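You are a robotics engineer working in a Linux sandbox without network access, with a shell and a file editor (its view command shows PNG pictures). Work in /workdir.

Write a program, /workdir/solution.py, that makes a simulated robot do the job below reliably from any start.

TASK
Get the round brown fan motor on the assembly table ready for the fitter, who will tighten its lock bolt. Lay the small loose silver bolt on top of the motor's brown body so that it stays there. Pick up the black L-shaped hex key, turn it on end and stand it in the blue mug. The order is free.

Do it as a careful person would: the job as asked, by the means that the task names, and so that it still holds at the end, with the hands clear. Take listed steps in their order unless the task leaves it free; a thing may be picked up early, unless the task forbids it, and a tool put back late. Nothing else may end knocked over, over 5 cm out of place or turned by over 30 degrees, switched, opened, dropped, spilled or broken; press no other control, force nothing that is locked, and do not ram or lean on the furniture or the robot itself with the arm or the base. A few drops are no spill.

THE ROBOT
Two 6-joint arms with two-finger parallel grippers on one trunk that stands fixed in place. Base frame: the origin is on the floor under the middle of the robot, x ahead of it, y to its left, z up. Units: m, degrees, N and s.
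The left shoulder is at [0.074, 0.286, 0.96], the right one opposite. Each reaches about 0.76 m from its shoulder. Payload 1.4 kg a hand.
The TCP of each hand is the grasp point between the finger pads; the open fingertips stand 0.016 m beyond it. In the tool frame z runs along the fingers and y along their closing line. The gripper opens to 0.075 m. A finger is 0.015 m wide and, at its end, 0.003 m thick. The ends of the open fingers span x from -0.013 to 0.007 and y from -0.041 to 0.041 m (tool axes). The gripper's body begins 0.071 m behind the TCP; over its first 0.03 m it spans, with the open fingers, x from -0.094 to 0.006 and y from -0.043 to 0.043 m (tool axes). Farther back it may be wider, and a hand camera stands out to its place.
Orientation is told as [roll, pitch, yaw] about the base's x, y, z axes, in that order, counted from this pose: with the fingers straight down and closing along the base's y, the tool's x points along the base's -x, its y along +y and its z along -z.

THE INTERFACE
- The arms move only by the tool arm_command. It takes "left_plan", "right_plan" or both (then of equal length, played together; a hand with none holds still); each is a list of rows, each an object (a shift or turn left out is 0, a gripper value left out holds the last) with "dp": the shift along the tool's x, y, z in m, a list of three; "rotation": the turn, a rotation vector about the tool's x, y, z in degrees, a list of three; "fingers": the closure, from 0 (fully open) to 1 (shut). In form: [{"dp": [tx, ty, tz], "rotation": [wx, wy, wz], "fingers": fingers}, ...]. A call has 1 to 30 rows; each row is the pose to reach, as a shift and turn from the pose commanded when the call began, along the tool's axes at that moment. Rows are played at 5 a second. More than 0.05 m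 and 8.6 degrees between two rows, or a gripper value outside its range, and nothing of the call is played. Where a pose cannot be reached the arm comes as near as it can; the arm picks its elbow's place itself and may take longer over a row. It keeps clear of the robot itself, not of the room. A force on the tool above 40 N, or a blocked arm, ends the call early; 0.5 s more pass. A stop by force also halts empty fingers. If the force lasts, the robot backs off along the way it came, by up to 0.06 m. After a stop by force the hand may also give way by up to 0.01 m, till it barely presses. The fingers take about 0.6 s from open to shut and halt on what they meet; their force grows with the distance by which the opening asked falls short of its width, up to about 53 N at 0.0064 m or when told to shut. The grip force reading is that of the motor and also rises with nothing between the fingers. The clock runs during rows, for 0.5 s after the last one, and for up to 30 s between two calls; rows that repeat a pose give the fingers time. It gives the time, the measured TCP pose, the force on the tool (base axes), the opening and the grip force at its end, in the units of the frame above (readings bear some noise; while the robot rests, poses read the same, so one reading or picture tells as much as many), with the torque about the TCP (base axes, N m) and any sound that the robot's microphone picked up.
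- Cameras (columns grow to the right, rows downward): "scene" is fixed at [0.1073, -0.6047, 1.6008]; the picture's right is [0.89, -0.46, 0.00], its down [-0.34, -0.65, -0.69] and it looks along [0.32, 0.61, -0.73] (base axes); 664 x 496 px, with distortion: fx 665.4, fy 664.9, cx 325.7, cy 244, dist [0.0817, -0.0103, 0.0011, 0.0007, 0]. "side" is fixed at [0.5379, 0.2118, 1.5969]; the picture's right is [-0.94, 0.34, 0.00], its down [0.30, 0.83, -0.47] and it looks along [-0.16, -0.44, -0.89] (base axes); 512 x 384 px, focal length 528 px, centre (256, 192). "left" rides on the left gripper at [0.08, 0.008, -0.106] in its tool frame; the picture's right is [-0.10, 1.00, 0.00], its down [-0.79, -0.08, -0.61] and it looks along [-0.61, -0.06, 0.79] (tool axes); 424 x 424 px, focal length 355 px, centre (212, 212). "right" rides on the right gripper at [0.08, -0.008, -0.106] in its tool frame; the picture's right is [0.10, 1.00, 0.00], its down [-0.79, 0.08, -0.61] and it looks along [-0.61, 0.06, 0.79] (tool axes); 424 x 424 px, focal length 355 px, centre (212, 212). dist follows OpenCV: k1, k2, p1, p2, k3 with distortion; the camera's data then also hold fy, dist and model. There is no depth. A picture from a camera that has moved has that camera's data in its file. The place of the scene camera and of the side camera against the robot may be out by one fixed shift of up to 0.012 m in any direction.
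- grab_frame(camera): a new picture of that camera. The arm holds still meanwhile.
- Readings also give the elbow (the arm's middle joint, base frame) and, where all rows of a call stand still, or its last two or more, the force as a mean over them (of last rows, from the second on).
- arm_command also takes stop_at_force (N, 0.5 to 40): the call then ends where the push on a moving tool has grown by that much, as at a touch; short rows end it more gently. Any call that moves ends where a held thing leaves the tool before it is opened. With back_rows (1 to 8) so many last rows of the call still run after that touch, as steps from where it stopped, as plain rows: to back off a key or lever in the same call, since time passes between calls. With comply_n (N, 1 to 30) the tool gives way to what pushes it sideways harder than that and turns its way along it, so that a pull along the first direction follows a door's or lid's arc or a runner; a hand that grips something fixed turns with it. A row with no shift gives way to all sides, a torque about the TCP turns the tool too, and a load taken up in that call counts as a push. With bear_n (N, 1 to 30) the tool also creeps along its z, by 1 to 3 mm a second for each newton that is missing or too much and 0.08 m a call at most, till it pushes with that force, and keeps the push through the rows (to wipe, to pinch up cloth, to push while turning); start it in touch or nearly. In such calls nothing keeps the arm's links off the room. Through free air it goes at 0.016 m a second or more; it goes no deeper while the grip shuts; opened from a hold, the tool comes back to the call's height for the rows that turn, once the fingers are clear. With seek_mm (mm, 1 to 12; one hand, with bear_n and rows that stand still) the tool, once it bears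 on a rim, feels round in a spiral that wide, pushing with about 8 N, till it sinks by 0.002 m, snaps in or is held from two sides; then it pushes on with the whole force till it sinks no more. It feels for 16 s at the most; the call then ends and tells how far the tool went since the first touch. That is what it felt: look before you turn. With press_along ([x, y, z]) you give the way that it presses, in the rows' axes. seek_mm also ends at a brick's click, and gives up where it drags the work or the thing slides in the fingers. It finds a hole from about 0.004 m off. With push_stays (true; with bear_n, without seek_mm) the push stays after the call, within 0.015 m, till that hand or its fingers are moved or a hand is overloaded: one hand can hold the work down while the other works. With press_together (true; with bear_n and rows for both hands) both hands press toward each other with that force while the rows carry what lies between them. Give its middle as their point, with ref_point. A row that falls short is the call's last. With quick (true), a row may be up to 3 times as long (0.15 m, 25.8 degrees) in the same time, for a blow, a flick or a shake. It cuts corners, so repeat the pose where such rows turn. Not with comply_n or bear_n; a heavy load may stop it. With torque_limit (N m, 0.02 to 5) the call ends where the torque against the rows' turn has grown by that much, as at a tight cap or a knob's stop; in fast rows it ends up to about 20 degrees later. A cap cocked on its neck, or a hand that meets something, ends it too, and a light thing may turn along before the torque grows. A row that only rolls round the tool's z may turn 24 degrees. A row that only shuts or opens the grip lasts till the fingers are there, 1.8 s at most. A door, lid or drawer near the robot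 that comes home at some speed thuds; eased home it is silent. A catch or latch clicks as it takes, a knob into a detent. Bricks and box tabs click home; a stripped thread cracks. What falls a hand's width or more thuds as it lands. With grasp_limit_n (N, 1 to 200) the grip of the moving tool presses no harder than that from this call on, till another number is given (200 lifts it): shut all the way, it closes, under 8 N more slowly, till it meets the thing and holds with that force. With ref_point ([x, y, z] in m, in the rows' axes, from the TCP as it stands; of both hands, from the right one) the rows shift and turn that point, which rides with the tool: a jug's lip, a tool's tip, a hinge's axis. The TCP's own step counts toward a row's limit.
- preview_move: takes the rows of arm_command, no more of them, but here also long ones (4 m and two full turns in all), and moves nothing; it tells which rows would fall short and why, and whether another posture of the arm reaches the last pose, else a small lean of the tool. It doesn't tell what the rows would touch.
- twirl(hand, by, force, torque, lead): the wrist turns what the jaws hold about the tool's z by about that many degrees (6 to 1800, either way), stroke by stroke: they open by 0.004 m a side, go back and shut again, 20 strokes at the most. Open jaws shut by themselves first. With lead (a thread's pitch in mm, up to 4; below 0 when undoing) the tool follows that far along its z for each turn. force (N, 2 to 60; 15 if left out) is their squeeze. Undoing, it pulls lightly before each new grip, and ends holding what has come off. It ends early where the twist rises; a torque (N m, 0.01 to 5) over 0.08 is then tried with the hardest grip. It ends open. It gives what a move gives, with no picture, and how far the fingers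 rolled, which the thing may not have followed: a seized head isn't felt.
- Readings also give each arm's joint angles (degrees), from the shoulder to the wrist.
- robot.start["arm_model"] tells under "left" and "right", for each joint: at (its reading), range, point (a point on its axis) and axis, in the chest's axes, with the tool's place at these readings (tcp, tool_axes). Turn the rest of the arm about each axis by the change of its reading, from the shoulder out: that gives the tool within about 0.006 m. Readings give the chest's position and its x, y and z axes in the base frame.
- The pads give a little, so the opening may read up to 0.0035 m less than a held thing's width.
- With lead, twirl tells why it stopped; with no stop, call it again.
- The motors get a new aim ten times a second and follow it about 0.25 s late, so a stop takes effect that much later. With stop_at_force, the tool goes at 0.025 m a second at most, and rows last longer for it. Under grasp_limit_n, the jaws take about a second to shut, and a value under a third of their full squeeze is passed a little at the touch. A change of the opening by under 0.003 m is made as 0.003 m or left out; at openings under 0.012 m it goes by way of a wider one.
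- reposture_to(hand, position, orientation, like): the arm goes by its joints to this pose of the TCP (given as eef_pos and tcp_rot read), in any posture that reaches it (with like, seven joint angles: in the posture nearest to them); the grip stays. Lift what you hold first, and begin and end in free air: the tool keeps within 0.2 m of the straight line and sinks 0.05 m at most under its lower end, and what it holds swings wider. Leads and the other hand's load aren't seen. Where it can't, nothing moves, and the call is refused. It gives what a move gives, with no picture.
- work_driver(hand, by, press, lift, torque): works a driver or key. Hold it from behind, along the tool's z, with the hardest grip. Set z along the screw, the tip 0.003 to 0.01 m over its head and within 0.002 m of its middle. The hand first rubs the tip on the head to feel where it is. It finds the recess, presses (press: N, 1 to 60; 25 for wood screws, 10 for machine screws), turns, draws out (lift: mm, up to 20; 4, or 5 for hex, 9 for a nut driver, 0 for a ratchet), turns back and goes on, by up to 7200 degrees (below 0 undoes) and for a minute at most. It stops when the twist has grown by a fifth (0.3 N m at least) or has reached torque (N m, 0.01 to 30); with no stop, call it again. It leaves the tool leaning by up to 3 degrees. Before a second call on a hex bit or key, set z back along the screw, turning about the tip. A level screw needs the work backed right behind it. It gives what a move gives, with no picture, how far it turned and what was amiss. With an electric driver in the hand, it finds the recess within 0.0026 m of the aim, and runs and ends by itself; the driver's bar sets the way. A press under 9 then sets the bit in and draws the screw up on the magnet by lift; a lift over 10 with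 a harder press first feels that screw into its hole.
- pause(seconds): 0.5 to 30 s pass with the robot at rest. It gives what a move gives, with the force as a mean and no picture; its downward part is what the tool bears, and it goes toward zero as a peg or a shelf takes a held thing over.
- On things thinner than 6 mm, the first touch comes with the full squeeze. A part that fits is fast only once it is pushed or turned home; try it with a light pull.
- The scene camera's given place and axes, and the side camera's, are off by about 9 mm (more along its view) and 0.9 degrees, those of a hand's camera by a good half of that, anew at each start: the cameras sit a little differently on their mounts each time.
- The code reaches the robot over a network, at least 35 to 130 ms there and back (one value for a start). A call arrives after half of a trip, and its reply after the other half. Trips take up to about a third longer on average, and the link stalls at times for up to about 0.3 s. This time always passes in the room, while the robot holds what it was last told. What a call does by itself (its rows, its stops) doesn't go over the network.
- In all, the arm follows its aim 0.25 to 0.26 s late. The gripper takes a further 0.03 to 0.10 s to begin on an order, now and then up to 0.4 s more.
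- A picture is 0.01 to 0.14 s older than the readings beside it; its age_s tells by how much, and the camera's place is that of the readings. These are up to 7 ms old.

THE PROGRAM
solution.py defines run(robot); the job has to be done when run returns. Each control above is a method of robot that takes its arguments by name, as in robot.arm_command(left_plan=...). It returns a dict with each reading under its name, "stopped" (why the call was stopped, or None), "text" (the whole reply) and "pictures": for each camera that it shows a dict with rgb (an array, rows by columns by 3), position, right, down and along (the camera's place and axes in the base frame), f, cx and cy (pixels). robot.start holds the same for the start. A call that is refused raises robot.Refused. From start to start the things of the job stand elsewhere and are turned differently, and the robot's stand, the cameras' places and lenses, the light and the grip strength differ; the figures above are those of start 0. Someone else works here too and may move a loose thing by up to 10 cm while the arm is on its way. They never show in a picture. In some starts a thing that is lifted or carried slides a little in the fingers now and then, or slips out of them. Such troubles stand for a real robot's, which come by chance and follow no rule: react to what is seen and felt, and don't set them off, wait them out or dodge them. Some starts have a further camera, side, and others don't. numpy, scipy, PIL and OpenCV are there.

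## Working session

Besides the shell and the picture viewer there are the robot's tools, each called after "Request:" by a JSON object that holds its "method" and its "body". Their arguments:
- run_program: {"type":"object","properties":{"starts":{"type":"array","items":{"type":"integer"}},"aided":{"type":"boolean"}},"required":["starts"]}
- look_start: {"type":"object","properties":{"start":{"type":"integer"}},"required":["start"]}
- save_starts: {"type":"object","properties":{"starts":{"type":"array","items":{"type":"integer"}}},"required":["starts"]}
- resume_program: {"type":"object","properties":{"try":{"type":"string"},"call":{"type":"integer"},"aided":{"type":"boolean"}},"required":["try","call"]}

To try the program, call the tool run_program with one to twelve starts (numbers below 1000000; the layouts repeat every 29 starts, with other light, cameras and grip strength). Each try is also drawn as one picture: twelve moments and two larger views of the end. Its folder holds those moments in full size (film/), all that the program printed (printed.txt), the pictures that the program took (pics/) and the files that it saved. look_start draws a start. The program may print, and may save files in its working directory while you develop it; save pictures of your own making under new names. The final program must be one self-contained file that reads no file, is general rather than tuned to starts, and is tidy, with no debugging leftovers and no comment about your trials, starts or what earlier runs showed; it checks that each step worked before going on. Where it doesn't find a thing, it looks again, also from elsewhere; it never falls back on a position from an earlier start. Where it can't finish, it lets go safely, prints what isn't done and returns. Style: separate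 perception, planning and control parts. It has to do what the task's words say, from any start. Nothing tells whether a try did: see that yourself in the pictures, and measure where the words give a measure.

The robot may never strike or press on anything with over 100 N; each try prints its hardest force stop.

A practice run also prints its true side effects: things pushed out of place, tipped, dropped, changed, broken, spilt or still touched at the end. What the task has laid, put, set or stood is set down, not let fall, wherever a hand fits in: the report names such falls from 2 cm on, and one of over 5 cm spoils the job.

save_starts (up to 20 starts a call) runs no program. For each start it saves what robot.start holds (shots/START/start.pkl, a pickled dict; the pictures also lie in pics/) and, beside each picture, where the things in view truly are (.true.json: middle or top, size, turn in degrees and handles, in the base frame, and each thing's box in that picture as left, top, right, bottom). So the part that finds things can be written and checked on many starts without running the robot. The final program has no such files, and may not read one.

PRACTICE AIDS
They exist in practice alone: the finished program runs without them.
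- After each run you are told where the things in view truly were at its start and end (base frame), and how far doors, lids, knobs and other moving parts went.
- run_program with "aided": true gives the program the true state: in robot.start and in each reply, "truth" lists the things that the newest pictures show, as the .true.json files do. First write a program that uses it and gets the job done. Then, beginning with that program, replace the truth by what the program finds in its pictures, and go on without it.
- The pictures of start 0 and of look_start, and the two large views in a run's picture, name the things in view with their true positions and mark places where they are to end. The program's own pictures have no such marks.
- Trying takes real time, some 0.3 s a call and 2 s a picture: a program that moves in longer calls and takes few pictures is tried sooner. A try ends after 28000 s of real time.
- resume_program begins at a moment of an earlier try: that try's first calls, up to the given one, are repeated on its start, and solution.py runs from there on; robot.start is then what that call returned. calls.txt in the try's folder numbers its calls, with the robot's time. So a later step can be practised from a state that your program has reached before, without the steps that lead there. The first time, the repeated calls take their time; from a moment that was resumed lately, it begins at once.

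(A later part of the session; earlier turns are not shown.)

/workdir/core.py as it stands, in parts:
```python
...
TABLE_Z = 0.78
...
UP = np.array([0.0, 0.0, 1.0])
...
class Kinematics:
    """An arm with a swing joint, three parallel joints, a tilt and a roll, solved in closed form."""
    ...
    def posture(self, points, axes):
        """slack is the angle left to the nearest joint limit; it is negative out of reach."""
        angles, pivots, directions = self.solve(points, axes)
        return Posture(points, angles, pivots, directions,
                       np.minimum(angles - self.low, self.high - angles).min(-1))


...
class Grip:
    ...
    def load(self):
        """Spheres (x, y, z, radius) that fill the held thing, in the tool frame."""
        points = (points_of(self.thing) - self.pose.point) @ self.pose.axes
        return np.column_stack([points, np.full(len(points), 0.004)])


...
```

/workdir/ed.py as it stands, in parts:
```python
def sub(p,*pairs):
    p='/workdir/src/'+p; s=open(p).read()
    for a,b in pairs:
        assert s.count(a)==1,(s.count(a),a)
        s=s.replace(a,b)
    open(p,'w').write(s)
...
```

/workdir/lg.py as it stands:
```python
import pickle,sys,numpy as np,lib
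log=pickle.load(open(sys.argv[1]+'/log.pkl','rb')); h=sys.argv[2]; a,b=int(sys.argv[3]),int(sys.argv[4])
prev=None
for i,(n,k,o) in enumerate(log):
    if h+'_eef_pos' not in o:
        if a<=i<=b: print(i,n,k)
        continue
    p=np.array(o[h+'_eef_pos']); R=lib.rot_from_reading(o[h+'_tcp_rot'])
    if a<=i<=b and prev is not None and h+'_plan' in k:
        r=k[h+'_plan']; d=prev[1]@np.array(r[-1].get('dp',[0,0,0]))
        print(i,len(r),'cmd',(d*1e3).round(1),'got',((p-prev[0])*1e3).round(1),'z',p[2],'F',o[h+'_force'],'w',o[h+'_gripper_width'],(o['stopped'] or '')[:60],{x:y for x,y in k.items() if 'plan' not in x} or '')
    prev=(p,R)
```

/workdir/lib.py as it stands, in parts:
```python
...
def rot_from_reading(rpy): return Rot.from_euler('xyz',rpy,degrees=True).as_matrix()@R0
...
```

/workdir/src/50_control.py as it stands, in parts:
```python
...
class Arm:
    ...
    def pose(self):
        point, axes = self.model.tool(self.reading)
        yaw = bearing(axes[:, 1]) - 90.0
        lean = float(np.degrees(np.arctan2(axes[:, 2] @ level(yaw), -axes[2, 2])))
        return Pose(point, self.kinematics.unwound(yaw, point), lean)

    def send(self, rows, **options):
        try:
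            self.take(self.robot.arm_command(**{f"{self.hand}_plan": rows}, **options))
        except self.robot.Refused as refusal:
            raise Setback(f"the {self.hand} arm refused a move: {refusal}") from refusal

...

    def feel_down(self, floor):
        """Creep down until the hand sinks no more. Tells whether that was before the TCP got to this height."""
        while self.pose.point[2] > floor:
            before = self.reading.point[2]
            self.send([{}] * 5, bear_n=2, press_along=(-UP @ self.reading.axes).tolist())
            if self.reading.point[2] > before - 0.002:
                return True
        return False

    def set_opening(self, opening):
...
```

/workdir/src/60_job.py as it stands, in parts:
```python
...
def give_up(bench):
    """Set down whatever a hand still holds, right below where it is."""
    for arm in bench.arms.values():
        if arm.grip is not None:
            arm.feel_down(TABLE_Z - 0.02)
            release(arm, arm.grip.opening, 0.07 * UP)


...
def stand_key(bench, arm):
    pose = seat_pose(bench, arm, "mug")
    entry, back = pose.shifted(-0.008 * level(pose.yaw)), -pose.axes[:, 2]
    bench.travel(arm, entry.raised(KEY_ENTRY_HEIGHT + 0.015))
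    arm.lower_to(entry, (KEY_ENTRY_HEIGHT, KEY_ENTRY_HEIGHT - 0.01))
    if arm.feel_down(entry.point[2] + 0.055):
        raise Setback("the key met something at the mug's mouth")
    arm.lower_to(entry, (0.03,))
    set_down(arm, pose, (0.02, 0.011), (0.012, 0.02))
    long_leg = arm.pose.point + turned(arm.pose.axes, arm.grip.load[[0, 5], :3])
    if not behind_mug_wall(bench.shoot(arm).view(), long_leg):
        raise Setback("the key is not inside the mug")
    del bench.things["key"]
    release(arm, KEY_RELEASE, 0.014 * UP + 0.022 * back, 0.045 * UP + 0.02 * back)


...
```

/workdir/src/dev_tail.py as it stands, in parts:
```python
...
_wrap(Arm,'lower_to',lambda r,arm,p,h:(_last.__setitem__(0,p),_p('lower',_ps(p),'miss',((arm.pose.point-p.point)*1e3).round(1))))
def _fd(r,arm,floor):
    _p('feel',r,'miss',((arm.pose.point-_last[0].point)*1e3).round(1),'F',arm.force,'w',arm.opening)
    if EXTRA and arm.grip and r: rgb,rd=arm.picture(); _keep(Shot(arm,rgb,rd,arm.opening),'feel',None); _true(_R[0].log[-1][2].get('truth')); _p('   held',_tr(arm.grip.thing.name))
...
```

```bash
cd /workdir && cat > e.py <<'E'
from ed import *
sub('50_control.py',
('''    def feel_down(self, floor):
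        """Creep down until the hand sinks no more. Tells whether that was before the TCP got to this height."""
        while self.pose.point[2] > floor:
            before = self.reading.point[2]
            self.send([{}] * 5, bear_n=2, press_along=(-UP @ self.reading.axes).tolist())
            if self.reading.point[2] > before - 0.002:
                return True
        return False
''','''    def feel_down(self, floor, patience=1):
        """Creep down until the hand has stalled for so many calls. Tells whether the TCP is then above the floor."""
        stalls = 0
        while self.pose.point[2] > floor and stalls < patience:
            before = self.reading.point[2]
            self.send([{}] * 5, bear_n=2, press_along=(-UP @ self.reading.axes).tolist())
            stalls = stalls + 1 if self.reading.point[2] > before - 0.002 else 0
        return stalls == patience
'''))
sub('60_job.py',("arm.feel_down(entry.point[2] + 0.055):","arm.feel_down(entry.point[2] + 0.055, patience=3):"),
("arm.feel_down(TABLE_Z - 0.02)\n","arm.feel_down(TABLE_Z - 0.02, patience=3)\n"))
sub('dev_tail.py',("def _fd(r,arm,floor):","def _fd(r,arm,floor,**k):"))
E
python3 e.py && python3 build.py dev
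```

```text
(no output)
```

Request:
{"method": "run_program", "body": {"starts": [184,198,195,232,233,234,235,236,237,238], "aided": true}}

```text
start 184: the program ran to its end; ended at 118 s after 94 calls; force stops 0; side effects: none; picture: runs/020_start184/film.png
truly, at the start (base frame, m): mounting bolt middle [0.419, -0.394, 0.784], turned 80.0 degrees; fan motor middle [0.624, -0.244, 0.837], turned 41.0 degrees; hex key middle [0.39, -0.003, 0.782], turned -6.0 degrees; mug top [0.644, 0.082, 0.784], turned 1.0 degrees; enamel mug middle [0.659, 0.082, 0.82], turned 1.0 degrees
truly, at the end (base frame, m): mounting bolt middle [0.603, -0.245, 0.839], turned 95.0 degrees; fan motor middle [0.624, -0.244, 0.837], turned 41.0 degrees; hex key middle [0.661, 0.098, 0.82], turned 53.0 degrees; mug top [0.638, 0.078, 0.784], turned 1.0 degrees; bale of parts middle [0.566, 0.567, 0.871], turned -93.0 degrees

start 198: the program ran to its end; ended at 119 s after 95 calls; force stops 0; side effects: none; picture: runs/020_start198/film.png
truly, at the start (base frame, m): mounting bolt middle [0.297, -0.142, 0.784], turned 142.0 degrees; fan motor middle [0.54, -0.015, 0.837], turned 165.0 degrees; hex key middle [0.323, 0.241, 0.782], turned 159.0 degrees; mug top [0.535, 0.191, 0.784], turned -109.0 degrees; enamel mug middle [0.53, 0.177, 0.82], turned -109.0 degrees; bale of parts middle [0.466, 0.567, 0.871], turned -93.0 degrees; parts tote middle [0.517, -0.7, 0.85], turned -91.0 degrees
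truly, at the end (base frame, m): mounting bolt middle [0.517, 0.002, 0.839], turned -125.0 degrees; fan motor middle [0.54, -0.015, 0.837], turned 166.0 degrees; hex key middle [0.562, 0.188, 0.831], turned -161.0 degrees; mug top [0.535, 0.191, 0.784], turned -109.0 degrees; bale of parts middle [0.466, 0.567, 0.871], turned -93.0 degrees; parts tote middle [0.517, -0.7, 0.85], turned -91.0 degrees

start 195: the program ran to its end; ended at 172 s after 130 calls; force stops 0; side effects: none; picture: runs/020_start195/film.png
truly, at the start (base frame, m): mounting bolt middle [0.387, -0.223, 0.784], turned -8.0 degrees; fan motor middle [0.353, -0.057, 0.837], turned 92.0 degrees; hex key middle [0.321, 0.295, 0.782], turned 117.0 degrees; mug top [0.448, 0.19, 0.784], turned 27.0 degrees; enamel mug middle [0.461, 0.197, 0.82], turned 27.0 degrees; bale of parts middle [0.466, 0.617, 0.871], turned -93.0 degrees
truly, at the end (base frame, m): mounting bolt middle [0.339, -0.072, 0.839], turned -49.0 degrees; fan motor middle [0.353, -0.057, 0.837], turned 92.0 degrees; hex key middle [0.465, 0.212, 0.831], turned -122.0 degrees; mug top [0.448, 0.19, 0.784], turned 27.0 degrees; parts tote middle [0.379, -0.65, 0.85], turned -91.0 degrees; bale of parts middle [0.466, 0.617, 0.871], turned -93.0 degrees

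start 232: the program ran to its end; ended at 124 s after 96 calls; force stops 0; side effects: none; picture: runs/020_start232/film.png
truly, at the start (base frame, m): mounting bolt middle [0.499, -0.289, 0.784], turned 179.0 degrees; fan motor middle [0.469, -0.188, 0.837], turned 175.0 degrees; hex key middle [0.413, -0.058, 0.782], turned 179.0 degrees; mug top [0.61, -0.023, 0.784], turned 70.0 degrees; enamel mug middle [0.615, -0.009, 0.82], turned 70.0 degrees
truly, at the end (base frame, m): mounting bolt middle [0.444, -0.195, 0.839], turned -70.0 degrees; fan motor middle [0.469, -0.188, 0.837], turned 175.0 degrees; hex key middle [0.619, -0.018, 0.825], turned -160.0 degrees; mug top [0.608, -0.023, 0.784], turned 72.0 degrees; bale of parts middle [0.516, 0.567, 0.871], turned -93.0 degrees

start 233: the program ran to its end; ended at 122 s after 92 calls; force stops 0; side effects: none; picture: runs/020_start233/film.png
truly, at the start (base frame, m): mounting bolt middle [0.343, -0.21, 0.784], turned -118.0 degrees; fan motor middle [0.515, -0.2, 0.837], turned 46.0 degrees; hex key middle [0.379, 0.044, 0.782], turned -85.0 degrees; enamel mug middle [0.554, -0.006, 0.82], turned 159.0 degrees
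truly, at the end (base frame, m): mounting bolt middle [0.533, -0.16, 0.839], turned -71.0 degrees; fan motor middle [0.55, -0.151, 0.837], turned 47.0 degrees; hex key middle [0.583, -0.003, 0.827], turned -148.0 degrees; bale of parts middle [0.466, 0.567, 0.871], turned -93.0 degrees; parts tote middle [0.437, -0.82, 0.85], turned -91.0 degrees

start 234: the program ran to its end; ended at 229 s after 181 calls; force stops 0; side effects: none; picture: runs/020_start234/film.png
truly, at the start (base frame, m): mounting bolt middle [0.385, -0.265, 0.784], turned 4.0 degrees; fan motor middle [0.39, 0.019, 0.837], turned -13.0 degrees; hex key middle [0.377, 0.283, 0.782], turned -22.0 degrees; enamel mug middle [0.559, 0.165, 0.82], turned 75.0 degrees
truly, at the end (base frame, m): mounting bolt middle [0.376, 0.008, 0.839], turned 133.0 degrees; fan motor middle [0.39, 0.019, 0.837], turned -13.0 degrees; hex key middle [0.58, 0.144, 0.831], turned 180.0 degrees; bale of parts middle [0.516, 0.617, 0.871], turned -93.0 degrees; parts tote middle [0.487, -0.696, 0.85], turned -91.0 degrees
Setback: the left arm was stopped: stopped in row 6 (left hand): the held thing left the tool; the commanded pose is now the measured one
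Setback: the left arm was stopped: stopped in row 4 (left hand): the held thing left the tool; the commanded pose is now the measured one

start 235: the program ran to its end; ended at 162 s after 126 calls; force stops 0; side effects: none; picture: runs/020_start235/film.png
truly, at the start (base frame, m): mounting bolt middle [0.415, -0.302, 0.784], turned 48.0 degrees; fan motor middle [0.431, -0.167, 0.837], turned -170.0 degrees; hex key middle [0.391, 0.188, 0.782], turned 8.0 degrees; mug top [0.472, 0.061, 0.784], turned -25.0 degrees; enamel mug middle [0.486, 0.055, 0.82], turned -25.0 degrees; parts tote middle [0.532, -0.75, 0.85], turned -91.0 degrees
truly, at the end (base frame, m): mounting bolt middle [0.406, -0.173, 0.839], turned 104.0 degrees; fan motor middle [0.431, -0.167, 0.837], turned -170.0 degrees; hex key middle [0.493, 0.05, 0.831], turned 170.0 degrees; mug top [0.472, 0.061, 0.784], turned -25.0 degrees; bale of parts middle [0.516, 0.517, 0.871], turned -93.0 degrees; parts tote middle [0.532, -0.75, 0.85], turned -91.0 degrees

start 236: the program ran to its end; ended at 118 s after 92 calls; force stops 0; side effects: none; picture: runs/020_start236/film.png
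truly, at the start (base frame, m): mounting bolt middle [0.421, -0.377, 0.784], turned 117.0 degrees; fan motor middle [0.617, -0.257, 0.837], turned 173.0 degrees; hex key middle [0.407, -0.04, 0.782], turned -38.0 degrees; mug top [0.565, 0.12, 0.784], turned 144.0 degrees; enamel mug middle [0.553, 0.129, 0.82], turned 144.0 degrees
truly, at the end (base frame, m): mounting bolt middle [0.597, -0.256, 0.839], turned 95.0 degrees; fan motor middle [0.617, -0.257, 0.837], turned 173.0 degrees; hex key middle [0.582, 0.138, 0.831], turned -133.0 degrees; mug top [0.564, 0.12, 0.784], turned 146.0 degrees; bale of parts middle [0.516, 0.567, 0.871], turned -93.0 degrees

start 237: the program ran to its end; ended at 119 s after 97 calls; force stops 0; side effects: none; picture: runs/020_start237/film.png
truly, at the start (base frame, m): mounting bolt middle [0.423, -0.317, 0.784], turned 128.0 degrees; fan motor middle [0.571, -0.126, 0.837], turned -74.0 degrees; hex key middle [0.421, -0.016, 0.782], turned -90.0 degrees; mug top [0.645, 0.13, 0.784], turned -95.0 degrees; parts tote middle [0.537, -0.731, 0.85], turned -91.0 degrees; enamel mug middle [0.644, 0.115, 0.82], turned -95.0 degrees
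truly, at the end (base frame, m): mounting bolt middle [0.552, -0.131, 0.839], turned 108.0 degrees; fan motor middle [0.571, -0.126, 0.837], turned -74.0 degrees; hex key middle [0.646, 0.144, 0.829], turned -134.0 degrees; mug top [0.633, 0.128, 0.784], turned -82.0 degrees; bale of parts middle [0.566, 0.617, 0.871], turned -93.0 degrees; parts tote middle [0.537, -0.731, 0.85], turned -91.0 degrees

start 238: the program ran to its end; ended at 334 s after 267 calls; force stops 1, the hardest at 40 N; side effects: pk bolt is still touched; picture: runs/020_start238/film.png
truly, at the start (base frame, m): mounting bolt middle [0.563, -0.161, 0.784], turned -14.0 degrees; fan motor middle [0.517, -0.022, 0.837], turned 37.0 degrees; hex key middle [0.375, 0.218, 0.782], turned 114.0 degrees; mug top [0.563, 0.23, 0.784], turned -159.0 degrees; enamel mug middle [0.549, 0.225, 0.82], turned -159.0 degrees; parts tote middle [0.537, -0.611, 0.85], turned -91.0 degrees
truly, at the end (base frame, m): mounting bolt middle [0.561, -0.194, 0.86], turned 20.0 degrees; fan motor middle [0.517, -0.022, 0.837], turned 37.0 degrees; hex key middle [0.589, 0.228, 0.831], turned 178.0 degrees; mug top [0.563, 0.23, 0.784], turned -159.0 degrees; bale of parts middle [0.566, 0.617, 0.871], turned -93.0 degrees; parts tote middle [0.537, -0.611, 0.85], turned -91.0 degrees; enamel mug middle [0.549, 0.225, 0.82], turned -159.0 degrees
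Setback: the right hand closed to 0.0000 m
Setback: the right arm fell short
Setback: the right arm fell short
Setback: the right arm fell short
Setback: the right arm fell short
Setback: the bolt did not stay in sight
Setback: the right hand closed to 0.0118 m
Setback: the right arm fell short
Setback: the right arm fell short
Setback: the right arm fell short
Setback: the right arm fell short
Setback: the right arm fell short
Setback: the right arm fell short
Setback: the right arm fell short
Setback: the right arm fell short
Setback: the right arm fell short
Setback: the right arm fell short
Setback: the right arm fell short
Setback: the right arm fell short
Setback: the right arm fell short
Setback: the right arm fell short
Setback: the right arm fell short
Setback: the right arm fell short
Not done: lay the bolt on the motor
```

```bash
cd /workdir; cat runs/020_start238/trace.txt | cut -c1-165 | sed 's/  */ /g' | head -110
```

```text
14 post [0.664 0.332 0.78 ] h0 s1.63
14 survey 
 motor [ 0.528 -0.013 0.781] h0 s0.94 err[11. 9. 1.] 
 mug [0.571 0.24 0.779] h0 s1.00 err[ 7. 9. -1.] 
 key [0.377 0.27 0.783] h-65 s1.00 err[7. 5. 1.] 
 bolt [ 0.579 -0.16 0.784] h-18 s0.99 err[16. 1. 0.] 
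 post [0.664 0.332 0.78 ] h0 s1.63 tote 383 -0.36499999999999977
18 glance left mug [0.571 0.238 0.781] h0 s0.91 err[7. 7. 1.] (0.505 0.254 0.957 y-7 l21) mis10 n3 t2
20 glance left key [0.379 0.27 0.783] h-65 s1.00 err[9. 5. 1.] (0.353 0.245 0.919 y-12 l9) mis11 n3 t2
20 post [0.672 0.332 0.78 ] h0 s1.63
22 glance left key [0.379 0.271 0.783] h-65 s0.95 err[9. 6. 1.] (0.397 0.227 0.861 y-65 l0) mis11 n3 t2
25 lower (0.414 0.196 0.796 y-65 l-8) miss [ 3.3 -2. 38.1]
26 confirm key [0.379 0.271 0.783] h-65 s0.95 err[8. 6. 1.] shift [-0.7 -0.3 0. ]
30 lower (0.414 0.196 0.796 y-65 l-8) miss [0.2 0.2 7. ]
32 feel True miss [ 1.1 -0. 0.6] F [0.3 0.2 5. ] w 0.026
33 confirm key [0.38 0.271 0.783] h-65 s0.95 err[9. 6. 1.] shift [0.7 0.3 0. ]
33 along 0.4 key
34 closed left key 0.0042 rev 0 worth 1.0 (0.414 0.196 0.797 y-65 l-8)
38 glance left mug [0.572 0.241 0.781] h0 s0.80 err[ 8. 10. 1.] (0.497 0.250 0.948 y-7 l35) mis13 n3 t2
41 lower (0.572 0.254 0.872 y-7 l70) miss [ 1. -0. 89.7]
44 feel False miss [ 1.9 -0.1 47.3] F [ 1. -0.3 2.5] w 0.0042
45 lower (0.572 0.254 0.872 y-7 l70) miss [ 1. 0.1 29.6]
47 lower (0.580 0.253 0.872 y-7 l70) miss [ 1.6 -0.9 12.6]
50 feel True miss [12.5 -1.3 -3.9] F [-1.1 -0.4 3.7] w 0.0042
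51 wall True [33. 33. 33.] [33. 33. 33.] [[0.587, 0.227, 0.831], 172.0, 81, [0.784, 0.878]]
58 glance left mug [0.572 0.239 0.78 ] h0 s0.85 err[8. 8. 0.] (0.544 0.248 0.934 y-7 l21) mis13 n3 t2
58 key_in_mug 0.95 [[0.589, 0.228, 0.831], 178.0, 79, [0.783, 0.878]]
62 glance right motor [ 0.525 -0.016 0.782] h0 s0.67 err[8. 6. 2.] (0.450 -0.077 0.958 y30 l19) mis17 n3 t2
64 glance right bolt [ 0.584 -0.162 0.784] h-11 s0.80 err[21. -1. 0.] (0.537 -0.170 0.906 y16 l15) mis17 n4 t2
64 post [0.668 0.332 0.78 ] h0 s1.62
66 glance right bolt [ 0.579 -0.168 0.784] h-6 s0.99 err[16. -7. 0.] (0.579 -0.171 0.836 y81 l34) mis24 n4 t2
69 lower (0.579 -0.173 0.797 y84 l35) miss [-0.3 -0.5 30.8]
70 confirm bolt [ 0.58 -0.164 0.784] h-2 s0.99 err[17. -3. 0.] shift [1. 3.6 0. ]
74 lower (0.580 -0.170 0.797 y88 l35) miss [-1.1 -0.3 6.3]
75 feel True miss [-1. -0.4 5.8] F [ 5.3 -0.5 5.3] w 0.0598
76 confirm bolt [ 0.577 -0.17 0.784] h8 s0.99 err[14. -9. 0.] shift [-2.1 -0.3 0. ]
78 MISS right (0.579 -0.175 0.857 y98 l35) (0.584 -0.171 0.826 y96 l35)
82 lower (0.579 -0.175 0.797 y98 l35) miss [ 6.4 1. 23.6]
84 feel True miss [-17.1 -1.8 2.5] F [5.8 0.3 3.7] w 0.0598
85 confirm bolt [ 0.577 -0.166 0.784] h-0 s0.99 err[19. -7. 0.] shift [-0.8 4.3 0. ]
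91 lower (0.589 -0.171 0.797 y90 l35) miss [-4.6 -0.9 3.3]
92 feel True miss [-4.8 -0.2 2.6] F [ 0.6 -1.5 3.3] w 0.0596
93 confirm bolt [ 0.579 -0.17 0.784] h19 s0.99 err[ 21. -11. 0.] shift [ 1.4 -1.4 0. ]
93 along 2.9 bolt
94 SETBACK the right hand closed to 0.0000 m
97 SETBACK the right arm fell short
100 SETBACK the right arm fell short
103 SETBACK the right arm fell short
106 SETBACK the right arm fell short
112 glance right motor [ 0.522 -0.023 0.782] h0 s0.60 err[ 5. -1. 2.] (0.430 -0.072 0.962 y30 l16) mis38 n4 t2
114 glance right bolt [ 0.574 -0.167 0.784] h-17 s0.87 err[ 14. -10. 0.] (0.539 -0.177 0.919 y14 l17) mis45 n4 t2
114 post [0.672 0.324 0.78 ] h0 s1.62
116 glance right motor [ 0.522 -0.023 0.781] h0 s0.67 err[ 5. -1. 1.] (0.442 -0.076 0.956 y29 l18) mis45 n4 t2
118 glance right bolt [ 0.574 -0.167 0.784] h-17 s0.89 err[ 14. -10. 0.] (0.536 -0.175 0.914 y15 l17) mis49 n4 t2
118 post [0.672 0.324 0.78 ] h0 s1.62
120 glance right bolt [ 0.573 -0.162 0.784] h-4 s0.99 err[13. -5. 0.] (0.571 -0.160 0.829 y72 l25) mis49 n5 t2
124 glance right bolt [ 0.567 -0.155 0.784] h-13 s0.94 err[7. 2. 0.] (0.578 -0.189 0.832 y-95 l-5) mis49 n6 t2
128 glance right bolt [ 0.571 -0.164 0.784] h2 s0.92 err[11. -7. 0.] (0.563 -0.153 0.841 y77 l30) mis49 n7 t2
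132 glance right bolt [ 0.564 -0.152 0.784] h-12 s0.99 err[4. 5. 0.] (0.575 -0.189 0.834 y-98 l-0) mis49 n8 t2
132 SETBACK the bolt did not stay in sight
135 glance right motor [ 0.523 -0.024 0.781] h0 s0.63 err[ 6. -2. 1.] (0.441 -0.075 0.970 y31 l21) mis50 n8 t2
137 glance right bolt [ 0.572 -0.163 0.784] h-15 s0.79 err[12. -6. 0.] (0.521 -0.157 0.903 y17 l15) mis50 n9 t2
137 post [0.66 0.32 0.78] h0 s1.62
139 glance right bolt [ 0.572 -0.162 0.784] h-6 s0.99 err[12. -5. 0.] (0.569 -0.162 0.830 y73 l24) mis51 n9 t2
143 glance right bolt [ 0.566 -0.155 0.784] h-15 s0.98 err[6. 2. 0.] (0.578 -0.188 0.833 y-96 l-5) mis51 n10 t2
147 glance right bolt [ 0.567 -0.168 0.784] h-8 s0.92 err[ 7. -11. 0.] (0.562 -0.156 0.840 y75 l36) mis51 n11 t2
150 lower (0.566 -0.173 0.797 y82 l25) miss [-0.2 1.1 29.2]
151 confirm bolt [ 0.571 -0.162 0.784] h-179 s0.92 err[11. -5. 0.] shift [3.7 5.9 0. ]
155 lower (0.571 -0.167 0.797 y91 l25) miss [-0.9 0.6 5.8]
157 feel True miss [-0.3 1. 0.7] F [5.7 0.3 4.3] w 0.0598
158 confirm bolt [ 0.573 -0.158 0.784] h-3 s0.92 err[13. -1. 0.] shift [2.1 4.6 0. ]
163 lower (0.573 -0.163 0.797 y87 l25) miss [ 3.4 0.9 10. ]
165 feel True miss [3.2 0.8 0.6] F [5.9 0.5 5.9] w 0.0598
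166 confirm bolt [ 0.572 -0.16 0.784] h-7 s0.92 err[12. -3. 0.] shift [-0.7 -2.1 0. ]
166 along 2.9 bolt
167 SETBACK the right hand closed to 0.0118 m
170 SETBACK the right arm fell short
173 SETBACK the right arm fell short
176 MISS right (0.582 -0.161 0.901 y85 l26) (0.575 -0.163 0.858 y85 l25)
179 glance right motor [ 0.523 -0.023 0.782] h0 s0.61 err[ 6. -1. 2.] (0.439 -0.072 0.961 y31 l19) mis52 n11 t2
181 glance right bolt [ 0.607 -0.157 0.784] h-9 s1.00 err[10. -8. 0.] (0.526 -0.174 0.915 y15 l17) mis52 n12 t2
181 post [0.664 0.32 0.78 ] h0 s1.62
183 glance right bolt [ 0.609 -0.156 0.784] h-9 s1.00 err[12. -7. 0.] (0.556 -0.170 0.897 y14 l20) mis52 n12 t2
185 glance right bolt [ 0.601 -0.149 0.784] h-8 s0.95 err[4. 0. 0.] (0.606 -0.158 0.832 y-10 l30) mis52 n13 t2
189 lower (0.596 -0.148 0.797 y-8 l30) miss [ 2.6 1.6 49.3]
190 confirm bolt [ 0.6 -0.15 0.784] h-8 s0.95 err[ 3. -1. 0.] shift [-0.8 -1.7 0. ]
194 lower (0.595 -0.150 0.797 y-8 l30) miss [-0.7 0.2 6.4]
196 feel True miss [0.7 0.4 1.4] F [2.8 1.4 5.1] w 0.026
197 confirm bolt [ 0.594 -0.15 0.784] h-7 s0.95 err[-3. -1. 0.] shift [-5.9 0.8 0. ]
203 lower (0.588 -0.149 0.797 y-7 l30) miss [-0. 0.5 7.2]
205 feel True miss [-1. 0.3 -0.1] F [-3.2 -1.1 4.8] w 0.026
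206 confirm bolt [ 0.59 -0.147 0.784] h-7 s0.95 err[-7. 2. 0.] shift [-3.9 2.4 0. ]
206 along 2.6 bolt
207 closed right bolt 0.0097 rev 1 worth 0.83 (0.587 -0.147 0.797 y-7 l30)
214 lower (0.545 -0.202 0.797 y20 l30) miss [-0.9 -0.2 5.5]
216 feel True miss [ 4.1 0.8 -3.4] F [-1.9 -0.1 5. ] w 0.0092
220 laid on table bolt (0.545 -0.202 0.797 y20 l30)
222 glance right motor [ 0.523 -0.024 0.781] h0 s0.61 err[ 6. -2. 1.] (0.438 -0.074 0.966 y31 l20) mis55 n13 t2
224 glance right bolt [ 0.577 -0.204 0.784] h22 s0.92 err[14. -8. 0.] (0.521 -0.206 0.918 y12 l11) mis54 n14 t2
224 post [0.664 0.32 0.78 ] h0 s1.62
227 glance right bolt [ 0.574 -0.191 0.784] h24 s1.00 err[11. 5. 0.] (0.562 -0.187 0.834 y121 l0) mis54 n15 t2
230 lower (0.574 -0.189 0.796 y114 l-10) miss [ 1.3 1. 38.5]
231 confirm bolt [ 0.578 -0.187 0.784] h25 s1.00 err[15. 9. 0.] shift [3.3 3.3 0. ]
235 lower (0.577 -0.186 0.796 y115 l-10) miss [-0.2 -0.1 6.9]
236 feel True miss [-1.2 -0.1 6. ] F [5.8 2.1 3.4] w 0.0598
237 confirm bolt [ 0.577 -0.188 0.784] h26 s1.00 err[14. 8. 0.] shift [-4.2 -0.4 0. ]
237 along -1.0 bolt
238 closed right bolt 0.0349 rev 1 worth -0.05 (0.577 -0.188 0.799 y116 l-9)
241 SETBACK the right arm fell short
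243 SETBACK the right arm fell short
```

View /workdir/runs/020_start238/film.png

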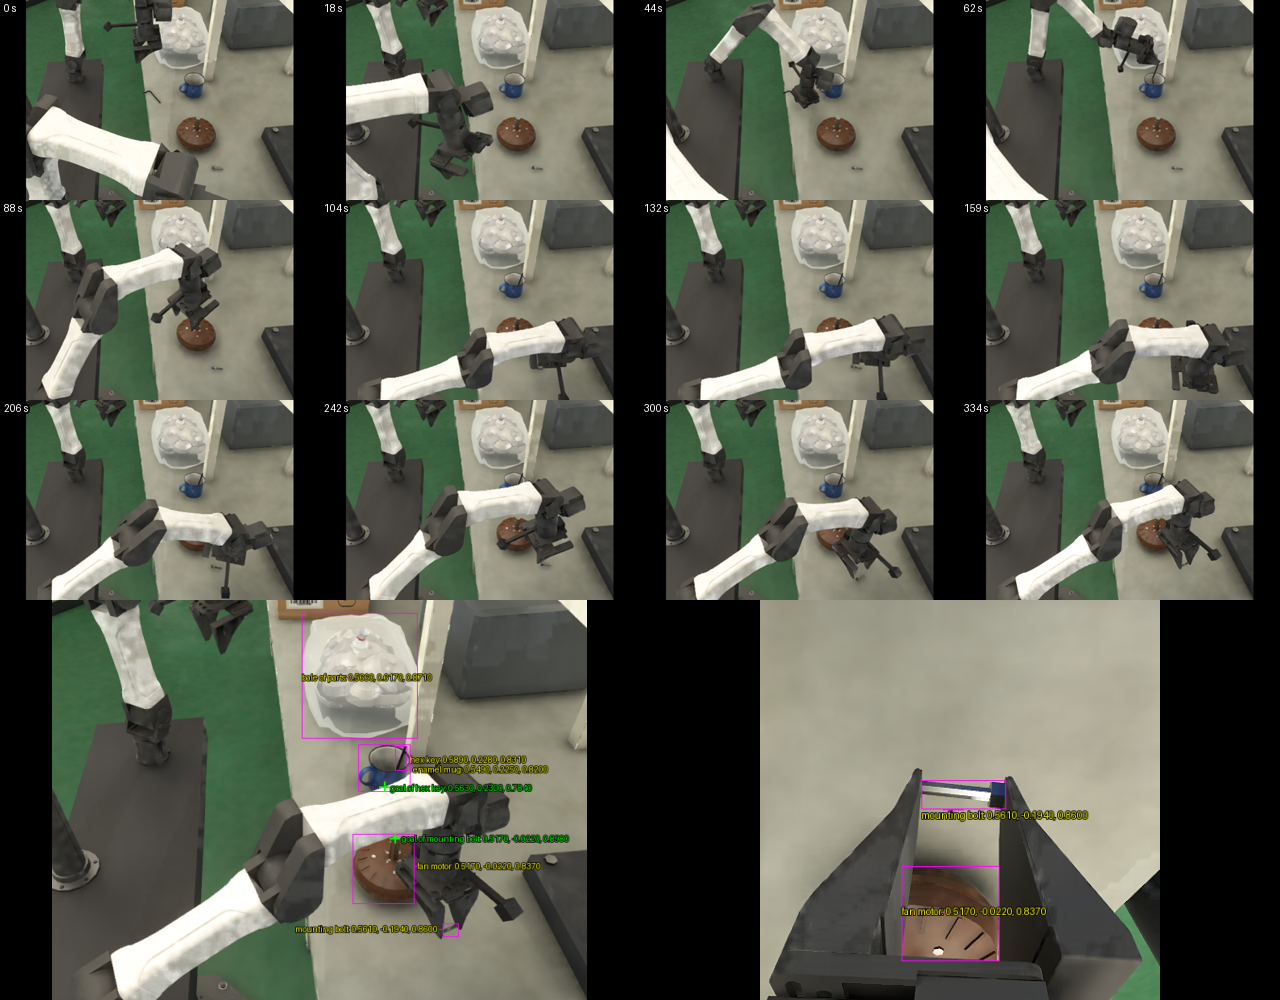

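```bash
cd /workdir && python3 lg.py runs/020_start238 right 64 108 | cut -c1-150; python3 lg.py runs/020_start238 right 236 250 | cut -c1-150; python3 sv.py 5 0.8 '^bolt(66|70|76|85|93|120|124|151|158|166)$' 020_start238
```

```text
64 grab_frame {'camera': 'right'}
65 10 cmd [ 45.    1.7 -72.8] got [ 44.2   1.9 -73.1] z 0.8456 F [1.7, 1.9, 0.2] w 0.075  
66 grab_frame {'camera': 'right'}
67 2 cmd [0. 0. 0.] got [ 0.2 -0.2 -1.2] z 0.8444 F [-2.0, -0.4, 0.0] w 0.0601  
68 1 cmd [-0.5 -2.8 21.1] got [ 0.2 -3.1 23.3] z 0.8677 F [-12.0, -0.5, -1.0] w 0.0601  
69 3 cmd [ -0.3   0.4 -27.2] got [ -0.9   0.1 -31. ] z 0.8367 F [3.6, 0.6, 0.7] w 0.0601  
70 grab_frame {'camera': 'right'}
71 1 cmd [ 1.9  3.7 -0.6] got [2.9 2.1 1.4] z 0.8381 F [-12.1, -1.0, -0.3] w 0.0601  
72 1 cmd [ -0.9   1.6 -10.8] got [ -1.5   1.3 -13.1] z 0.825 F [-1.5, -0.5, 1.6] w 0.0601  
73 1 cmd [ 0.8  0.3 -6.7] got [ 2.7 -0.6 -2.2] z 0.8228 F [-0.2, 0.5, 2.1] w 0.0601  
74 1 cmd [-1.9  1.  -9.5] got [ -3.3   0.9 -10.9] z 0.8119 F [-5.2, -1.3, 1.3] w 0.0598  
75 5 cmd [0. 0. 0.] got [ 0.1 -0.1 -0.5] z 0.8114 F [5.3, -0.5, 5.3] w 0.0598  {'bear_n': 2, 'press_along': [0.5906056676199254, 0.0014084107229387355
76 grab_frame {'camera': 'right'}
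77 2 cmd [ 0.1 -8.5 57.2] got [ 2.4 -3.3 30.5] z 0.8419 F [-6.5, -0.3, 1.1] w 0.0601  
78 1 cmd [-2.3 -5.2 26.7] got [ 2.7 -0.5 -2.6] z 0.8393 F [-2.5, -0.2, -1.0] w 0.0601  
79 1 cmd [-4.4 -4.6 -1.1] got [-0.3 -0.5 -0.2] z 0.8391 F [-1.5, 1.1, -1.4] w 0.0601  
80 1 cmd [-4.  -4.1 -8.6] got [ 5.  -3.7 -1.6] z 0.8375 F [-4.6, 0.8, 1.2] w 0.0601  
81 2 cmd [ -8.8  -0.4 -16. ] got [0.2 0.  0.6] z 0.8381 F [-3.1, 0.7, 1.0] w 0.0601  
82 2 cmd [ -8.9  -0.4 -21.6] got [-3.3  0.6 -4.9] z 0.8332 F [-1.2, 1.2, -0.3] w 0.0601  
83 5 cmd [0. 0. 0.] got [-22.2  -3.  -20.4] z 0.8128 F [3.3, -0.3, -0.4] w 0.0601  {'bear_n': 2, 'press_along': [0.6073758397232867, 0.058181494579845
84 5 cmd [0. 0. 0.] got [-0.5  0.3 -1.5] z 0.8113 F [5.8, 0.3, 3.7] w 0.0598  {'bear_n': 2, 'press_along': [0.6059884002657109, -0.04301826160550015, 
85 grab_frame {'camera': 'right'}
86 2 cmd [25.7  5.  59.1] got [21.7  3.1 37.2] z 0.8485 F [-2.9, -0.5, 1.2] w 0.0601  
87 1 cmd [ 4.   1.9 21.9] got [3.7 0.6 5.2] z 0.8537 F [-2.8, -0.9, 1.8] w 0.0601  
88 1 cmd [ 0.8  1.3 -8.3] got [-2.7 -0.4 -8.8] z 0.8449 F [-1.4, -0.5, 1.3] w 0.0601  
89 2 cmd [  3.8   1.8 -12.5] got [ 1.1  2.5 -8.5] z 0.8364 F [1.3, -0.6, -0.8] w 0.0601  
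90 2 cmd [  3.   -0.7 -13. ] got [ -1.   -0.4 -21. ] z 0.8154 F [10.0, -0.1, 0.5] w 0.0598  
91 1 cmd [ 4.2 -0.3 -0.6] got [-0.8 -1.2 -1.1] z 0.8143 F [-2.5, -0.2, 0.6] w 0.0598  
92 5 cmd [0. 0. 0.] got [-0.2  0.7 -0.7] z 0.8136 F [0.6, -1.5, 3.3] w 0.0596  {'bear_n': 2, 'press_along': [0.6156614753256584, -0.026126637107907913
93 grab_frame {'camera': 'right'}
94 2 cmd [0. 0. 0.] got [ 8.7  0.1 -3.6] z 0.81 F [1.6, -0.1, 1.6] w 0.0  
95 2 cmd [0. 0. 0.] got [-4.4  0.9  0.5] z 0.8105 F [-7.7, -1.2, 0.6] w 0.0149  
96 11 cmd [-1.900e+00 -1.000e-01  1.047e+02] got [ 1.1 -0.8 43.8] z 0.8543 F [-4.4, -0.6, 0.5] w 0.0149  
97 7 cmd [-3.   0.7 60.9] got [-1.   0.   1.5] z 0.8558 F [-2.4, -0.2, 0.1] w 0.0149  
98 2 cmd [0. 0. 0.] got [0.6 0.  2.7] z 0.8585 F [-3.7, -0.5, -0.6] w 0.03  
99 6 cmd [-0.7 -0.  58.8] got [-0.5  0.1  0. ] z 0.8585 F [-3.2, -1.5, 0.3] w 0.03  
100 6 cmd [-0.2 -0.1 58.8] got [-1.5 -0.3  2.5] z 0.861 F [-3.5, -1.9, 0.8] w 0.03  
101 2 cmd [0. 0. 0.] got [ 0.2 -0.3 -0.2] z 0.8608 F [-2.0, -0.1, 1.2] w 0.0449  
102 6 cmd [-0.5  0.  53.5] got [-2.6  0.  -4.9] z 0.8559 F [2.5, -0.1, -1.0] w 0.0449  
103 6 cmd [ 2.1  0.  58.4] got [ 2.4 -0.4  6.7] z 0.8626 F [-0.9, -0.2, -0.4] w 0.0449  
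104 2 cmd [0. 0. 0.] got [0.5 0.4 0.5] z 0.8631 F [0.2, -0.8, -0.5] w 0.0601  
105 6 cmd [-0.5  0.  51.9] got [-2.4 -0.2 -3. ] z 0.8601 F [2.1, 0.2, -2.4] w 0.0601  
106 6 cmd [ 1.9  0.2 54.9] got [-1.9 -0.3  3.9] z 0.864 F [4.3, 1.4, -3.2] w 0.0601  
107 2 cmd [0. 0. 0.] got [-1.2  0.  -0.3] z 0.8637 F [2.9, -1.2, -2.0] w 0.075  
108 6 cmd [-0.6  0.  50.4] got [ 6.6  0.9 31. ] z 0.8947 F [-0.8, -0.1, -1.5] w 0.075  
236 5 cmd [0. 0. 0.] got [-1.  0. -1.] z 0.81 F [5.8, 2.1, 3.4] w 0.0598  {'bear_n': 2, 'press_along': [-0.12186934340514752, 0.06232248851837926, 0.9
237 grab_frame {'camera': 'right'}
238 2 cmd [0. 0. 0.] got [1.4 0.8 0. ] z 0.81 F [-0.1, -0.1, 2.3] w 0.0349  
239 4 cmd [-1.7 -0.7 59.4] got [11.5  3.3 56.6] z 0.8666 F [-7.7, -3.9, -1.7] w 0.0349  
240 14 cmd [-121.7  132.9   54.9] got [5.4 2.  0.7] z 0.8673 F [-6.3, -1.3, -0.8] w 0.0349  
241 14 cmd [-127.1  130.9   54.2] got [0.1 1.3 1.1] z 0.8684 F [0.9, -0.4, -1.0] w 0.0349  
242 9 cmd [ -2.9  -1.1 122.9] got [-10.5  -3.5 -13.5] z 0.8549 F [4.7, 1.2, -1.7] w 0.0349  
243 10 cmd [  7.6   2.4 136.4] got [ 0.2 -0.5  2.1] z 0.857 F [-5.5, -2.1, -1.6] w 0.0349  
244 9 cmd [ -3.1  -1.2 134. ] got [10.1  4.  11.7] z 0.8687 F [-1.4, -1.2, -2.7] w 0.0349  
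245 9 cmd [-13.2  -5.2 122.3] got [0.1 0.  0.1] z 0.8688 F [-1.5, -1.7, -1.1] w 0.0349  
246 9 cmd [ -2.9  -1.1 122.5] got [-5.8 -1.9 -8. ] z 0.8608 F [4.8, 1.5, -3.3] w 0.0349  
247 9 cmd [  2.9   0.8 130.5] got [-5.6 -1.7 -1.9] z 0.8589 F [4.2, 1.5, -1.8] w 0.0349  
248 9 cmd [ -3.1  -1.2 132.1] got [-3. -1.  1.] z 0.8599 F [4.5, 0.6, -0.9] w 0.0349  
249 9 cmd [-1.000e-01 -2.000e-01  1.311e+02] got [14.1  5.2 18.7] z 0.8786 F [3.3, -0.5, -1.9] w 0.0349  
250 8 cmd [ -2.7  -1.1 112.7] got [-3.6 -1.6 -6.9] z 0.8717 F [2.5, 0.3, -3.0] w 0.0349  
```

View /workdir/view/a.png

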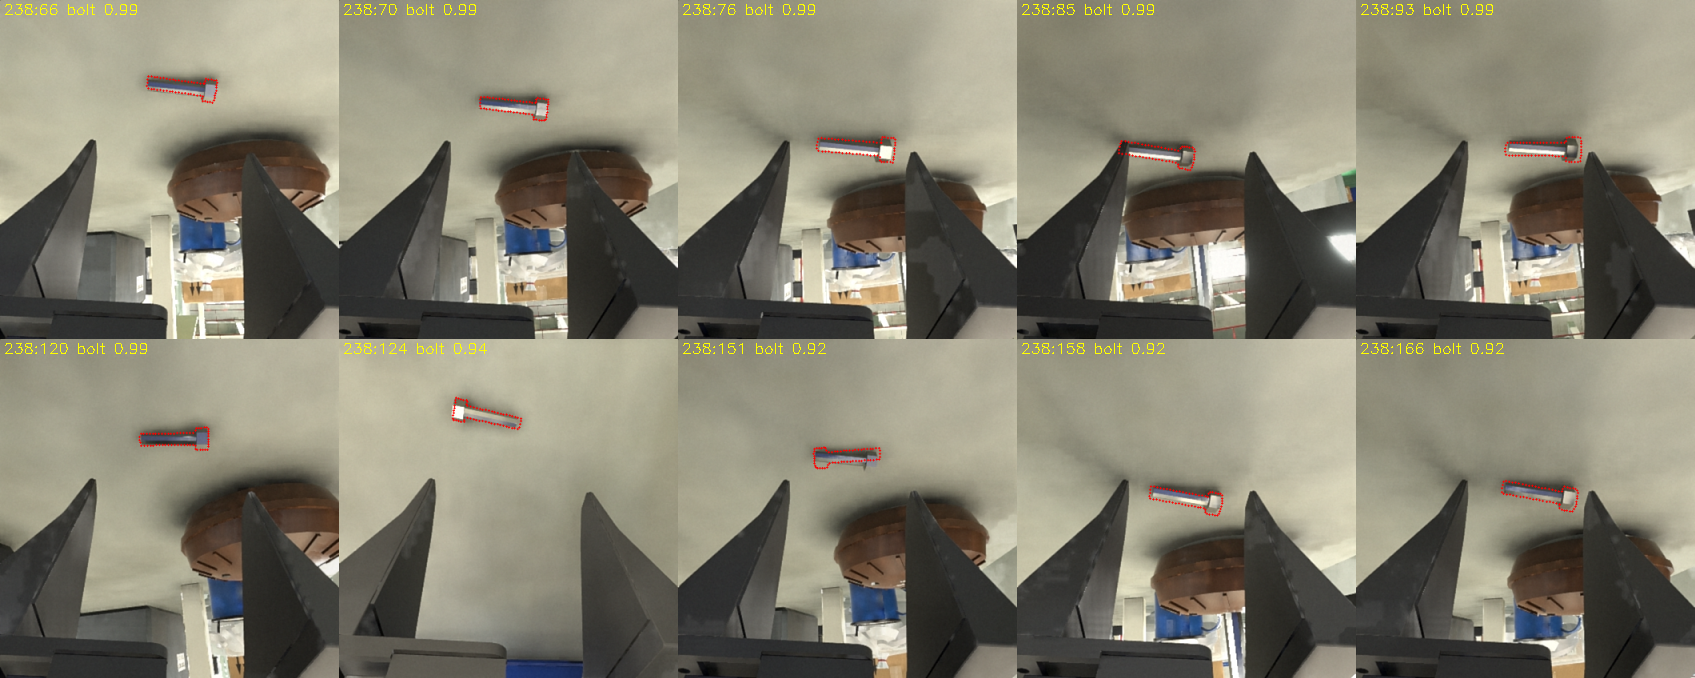

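```bash
cd /workdir && cat dev.py | head -40; cat > d1.py <<'E'
import pickle,lib,numpy as np
from core import *
log=pickle.load(open('runs/020_start238/log.pkl','rb'))
K=Kinematics(log[0][2],'right'); print(K.low,K.high)
for i in (69,77,78,80,82,96,97,108,239,240,241,242):
    n,k,o=log[i]; p=np.array(o['right_eef_pos']); R=lib.rot_from_reading(o['right_tcp_rot']); P=K.posture(p,R)
    print(i,o['right_joint angles'],P.joints.round(0),round(float(P.slack),1),'|',o['text'][:230].replace('\n',' '))
E
python3 d1.py
```

```text
from lib import *
class Rec:
    "wraps the robot and records every reply"
    def __init__(s,robot): s.r=robot; s.log=[('start',{},robot.start)]; s.start=robot.start; s.Refused=robot.Refused
    def __getattr__(s,n):
        f=getattr(s.r,n)
        def g(**k):
            o=f(**k); s.log.append((n,k,o)); return o
        return g
    def save(s): pickle.dump(s.log,open('log.pkl','wb'))
class Arm:
    def __init__(s,robot,hand): s.r=robot; s.h=hand; s.o=robot.start; s.kin=Kin(robot.start,hand)
    @property
    def p(s): return np.array(s.o[s.h+'_eef_pos'])
    @property
    def R(s): return rot_from_reading(s.o[s.h+'_tcp_rot'])
    def move(s,p,R=None,fingers=None,step=0.04,**kw):
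        p0,Rm=s.p,s.R; R=Rm if R is None else R
        d=Rm.T@(np.array(p)-p0); w=np.degrees(Rot.from_matrix(Rm.T@R).as_rotvec())
        n=int(max(np.ceil(np.linalg.norm(d)/step),np.ceil(np.linalg.norm(w)/7),1))
        rows=[{'dp':list(map(float,d*(i+1)/n)),'rotation':list(map(float,w*(i+1)/n))} for i in range(n)]
        if fingers is not None: rows[0]['fingers']=fingers
        s.o=s.r.arm_command(**{s.h+'_plan':rows},**kw)
        print(s.h,'t',s.o['time'],'err mm',((s.p-p)*1000).round(1),'deg',np.degrees(Rot.from_matrix(s.R@R.T).as_rotvec()).round(1),'F',s.o[s.h+'_force'],s.o['stopped'],list(s.o.get('pictures',{})))
        return s.o
[-148.00363185 -178.0174413    15.          -74.2308984   -88.0048338
 -118.01050445] [172.99636815  27.9825587  161.25750296 101.7691016   87.9951662
 117.98949555]
69 [8.3, 62.0, 0.0, 45.0, 61.4, 55.5, -70.4] [  8. -28.  31.  75.  34. -70.] 16.1 | time: 97.8 left_eef_pos: [0.2102, 0.5076, 1.007] left_tcp_rot: [-3.2, -10.9, 27.8] left_force: [-0.7, -1.4, -0.6] left_wrist_torque: [0.03, 0.02, 0.05] left_gripper_width: 0.0745 left_finger_force: 0.1 left_joint angles: [-54.8, -
77 [7.7, 74.4, 0.0, 19.5, 80.6, 53.1, -83.5] [  8. -16.   6.  95.  37. -84.] -9.4 | time: 104.5 left_eef_pos: [0.2103, 0.5077, 1.0072] left_tcp_rot: [-3.2, -11.0, 27.8] left_force: [0.1, -1.8, -1.4] left_wrist_torque: [0.01, 0.03, 0.02] left_gripper_width: 0.0745 left_finger_force: 0.1 left_joint angles: [-54.8, 
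78 [7.7, 75.4, 0.0, 18.1, 80.7, 53.1, -84.1] [  8. -15.   5.  94.  37. -84.] -10.2 | time: 105.3 left_eef_pos: [0.2103, 0.5078, 1.0072] left_tcp_rot: [-3.2, -11.0, 27.8] left_force: [-0.9, -1.3, -1.0] left_wrist_torque: [0.06, 0.02, 0.05] left_gripper_width: 0.0745 left_finger_force: 0.1 left_joint angles: [-54.8,
80 [7.1, 76.2, 0.0, 17.1, 80.9, 52.7, -87.2] [  7. -12.   0.  96.  37. -87.] -15.0 | time: 106.9 left_eef_pos: [0.2103, 0.5078, 1.0072] left_tcp_rot: [-3.2, -11.0, 27.8] left_force: [-1.4, -1.3, -1.9] left_wrist_torque: [0.05, 0.04, 0.03] left_gripper_width: 0.0745 left_finger_force: 0.0 left_joint angles: [-54.8,
82 [7.1, 76.2, 0.0, 18.0, 80.8, 52.7, -87.1] [  7. -15.   6.  94.  37. -87.] -9.2 | time: 108.6 left_eef_pos: [0.2103, 0.5078, 1.0072] left_tcp_rot: [-3.2, -11.0, 27.8] left_force: [-0.3, -2.1, -1.3] left_wrist_torque: [0.02, 0.01, 0.06] left_gripper_width: 0.0745 left_finger_force: 0.0 left_joint angles: [-54.8,
96 [7.4, 72.4, 0.0, 20.8, 77.0, 53.2, -75.3] [  7. -17.   7.  91.  37. -75.] -8.5 | time: 124.3 left_eef_pos: [0.2105, 0.508, 1.0074] left_tcp_rot: [-3.2, -11.0, 27.8] left_force: [-0.4, -1.5, -0.7] left_wrist_torque: [0.07, 0.03, 0.07] left_gripper_width: 0.0745 left_finger_force: 0.0 left_joint angles: [-54.8, 
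97 [7.4, 72.4, 0.0, 20.5, 77.5, 53.2, -75.3] [  7. -18.   8.  91.  37. -75.] -7.1 | time: 125.1 left_eef_pos: [0.2105, 0.508, 1.0074] left_tcp_rot: [-3.2, -11.0, 27.8] left_force: [-1.0, -1.5, -0.3] left_wrist_torque: [0.0, 0.03, 0.04] left_gripper_width: 0.0745 left_finger_force: 0.0 left_joint angles: [-54.8, -
108 [7.4, 69.9, 0.0, 16.8, 80.8, 53.5, -73.7] [  7. -21.   4.  94.  37. -74.] -10.8 | time: 136.2 left_eef_pos: [0.2106, 0.5081, 1.0075] left_tcp_rot: [-3.2, -11.0, 27.8] left_force: [-0.1, -0.3, -0.7] left_wrist_torque: [0.03, 0.03, 0.03] left_gripper_width: 0.0745 left_finger_force: 0.1 left_joint angles: [-54.8,
239 [19.6, 70.7, 0.0, 21.4, 80.9, 97.0, -93.1] [ 20. -20.   8.  94.  -7. -93.] -6.9 | time: 310.6 left_eef_pos: [0.2107, 0.5085, 1.0075] left_tcp_rot: [-3.2, -11.0, 27.7] left_force: [-0.9, 0.5, 0.5] left_wrist_torque: [-0.02, 0.03, 0.0] left_gripper_width: 0.0745 left_finger_force: 0.1 left_joint angles: [-54.8, -
240 [19.6, 72.0, 0.0, 18.6, 81.0, 96.8, -92.5] [ 20. -17.   4.  95.  -7. -92.] -11.1 | time: 311.5 left_eef_pos: [0.2107, 0.5085, 1.0075] left_tcp_rot: [-3.2, -11.0, 27.7] left_force: [0.6, 0.2, 0.0] left_wrist_torque: [0.0, 0.02, 0.01] left_gripper_width: 0.0745 left_finger_force: 0.0 left_joint angles: [-54.8, -2.
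241 [19.7, 72.0, 0.0, 18.5, 80.9, 96.8, -92.0] [ 20. -18.   4.  95.  -7. -92.] -10.8 | time: 312.3 left_eef_pos: [0.2107, 0.5085, 1.0075] left_tcp_rot: [-3.2, -11.0, 27.7] left_force: [0.2, 0.3, -0.4] left_wrist_torque: [-0.02, -0.03, -0.01] left_gripper_width: 0.0745 left_finger_force: 0.1 left_joint angles: [-54.8
242 [19.7, 71.5, 0.0, 22.3, 80.9, 96.8, -92.0] [ 20. -19.   9.  94.  -7. -92.] -5.7 | time: 313.1 left_eef_pos: [0.2107, 0.5085, 1.0075] left_tcp_rot: [-3.2, -11.0, 27.7] left_force: [0.3, 0.2, -1.0] left_wrist_torque: [-0.01, -0.03, 0.01] left_gripper_width: 0.0745 left_finger_force: 0.1 left_joint angles: [-54.8,
```

```bash
cd /workdir && python3 sv.py 5 0.8 '^(survey|motor)' 020_start238
```

```text
(no output)
```

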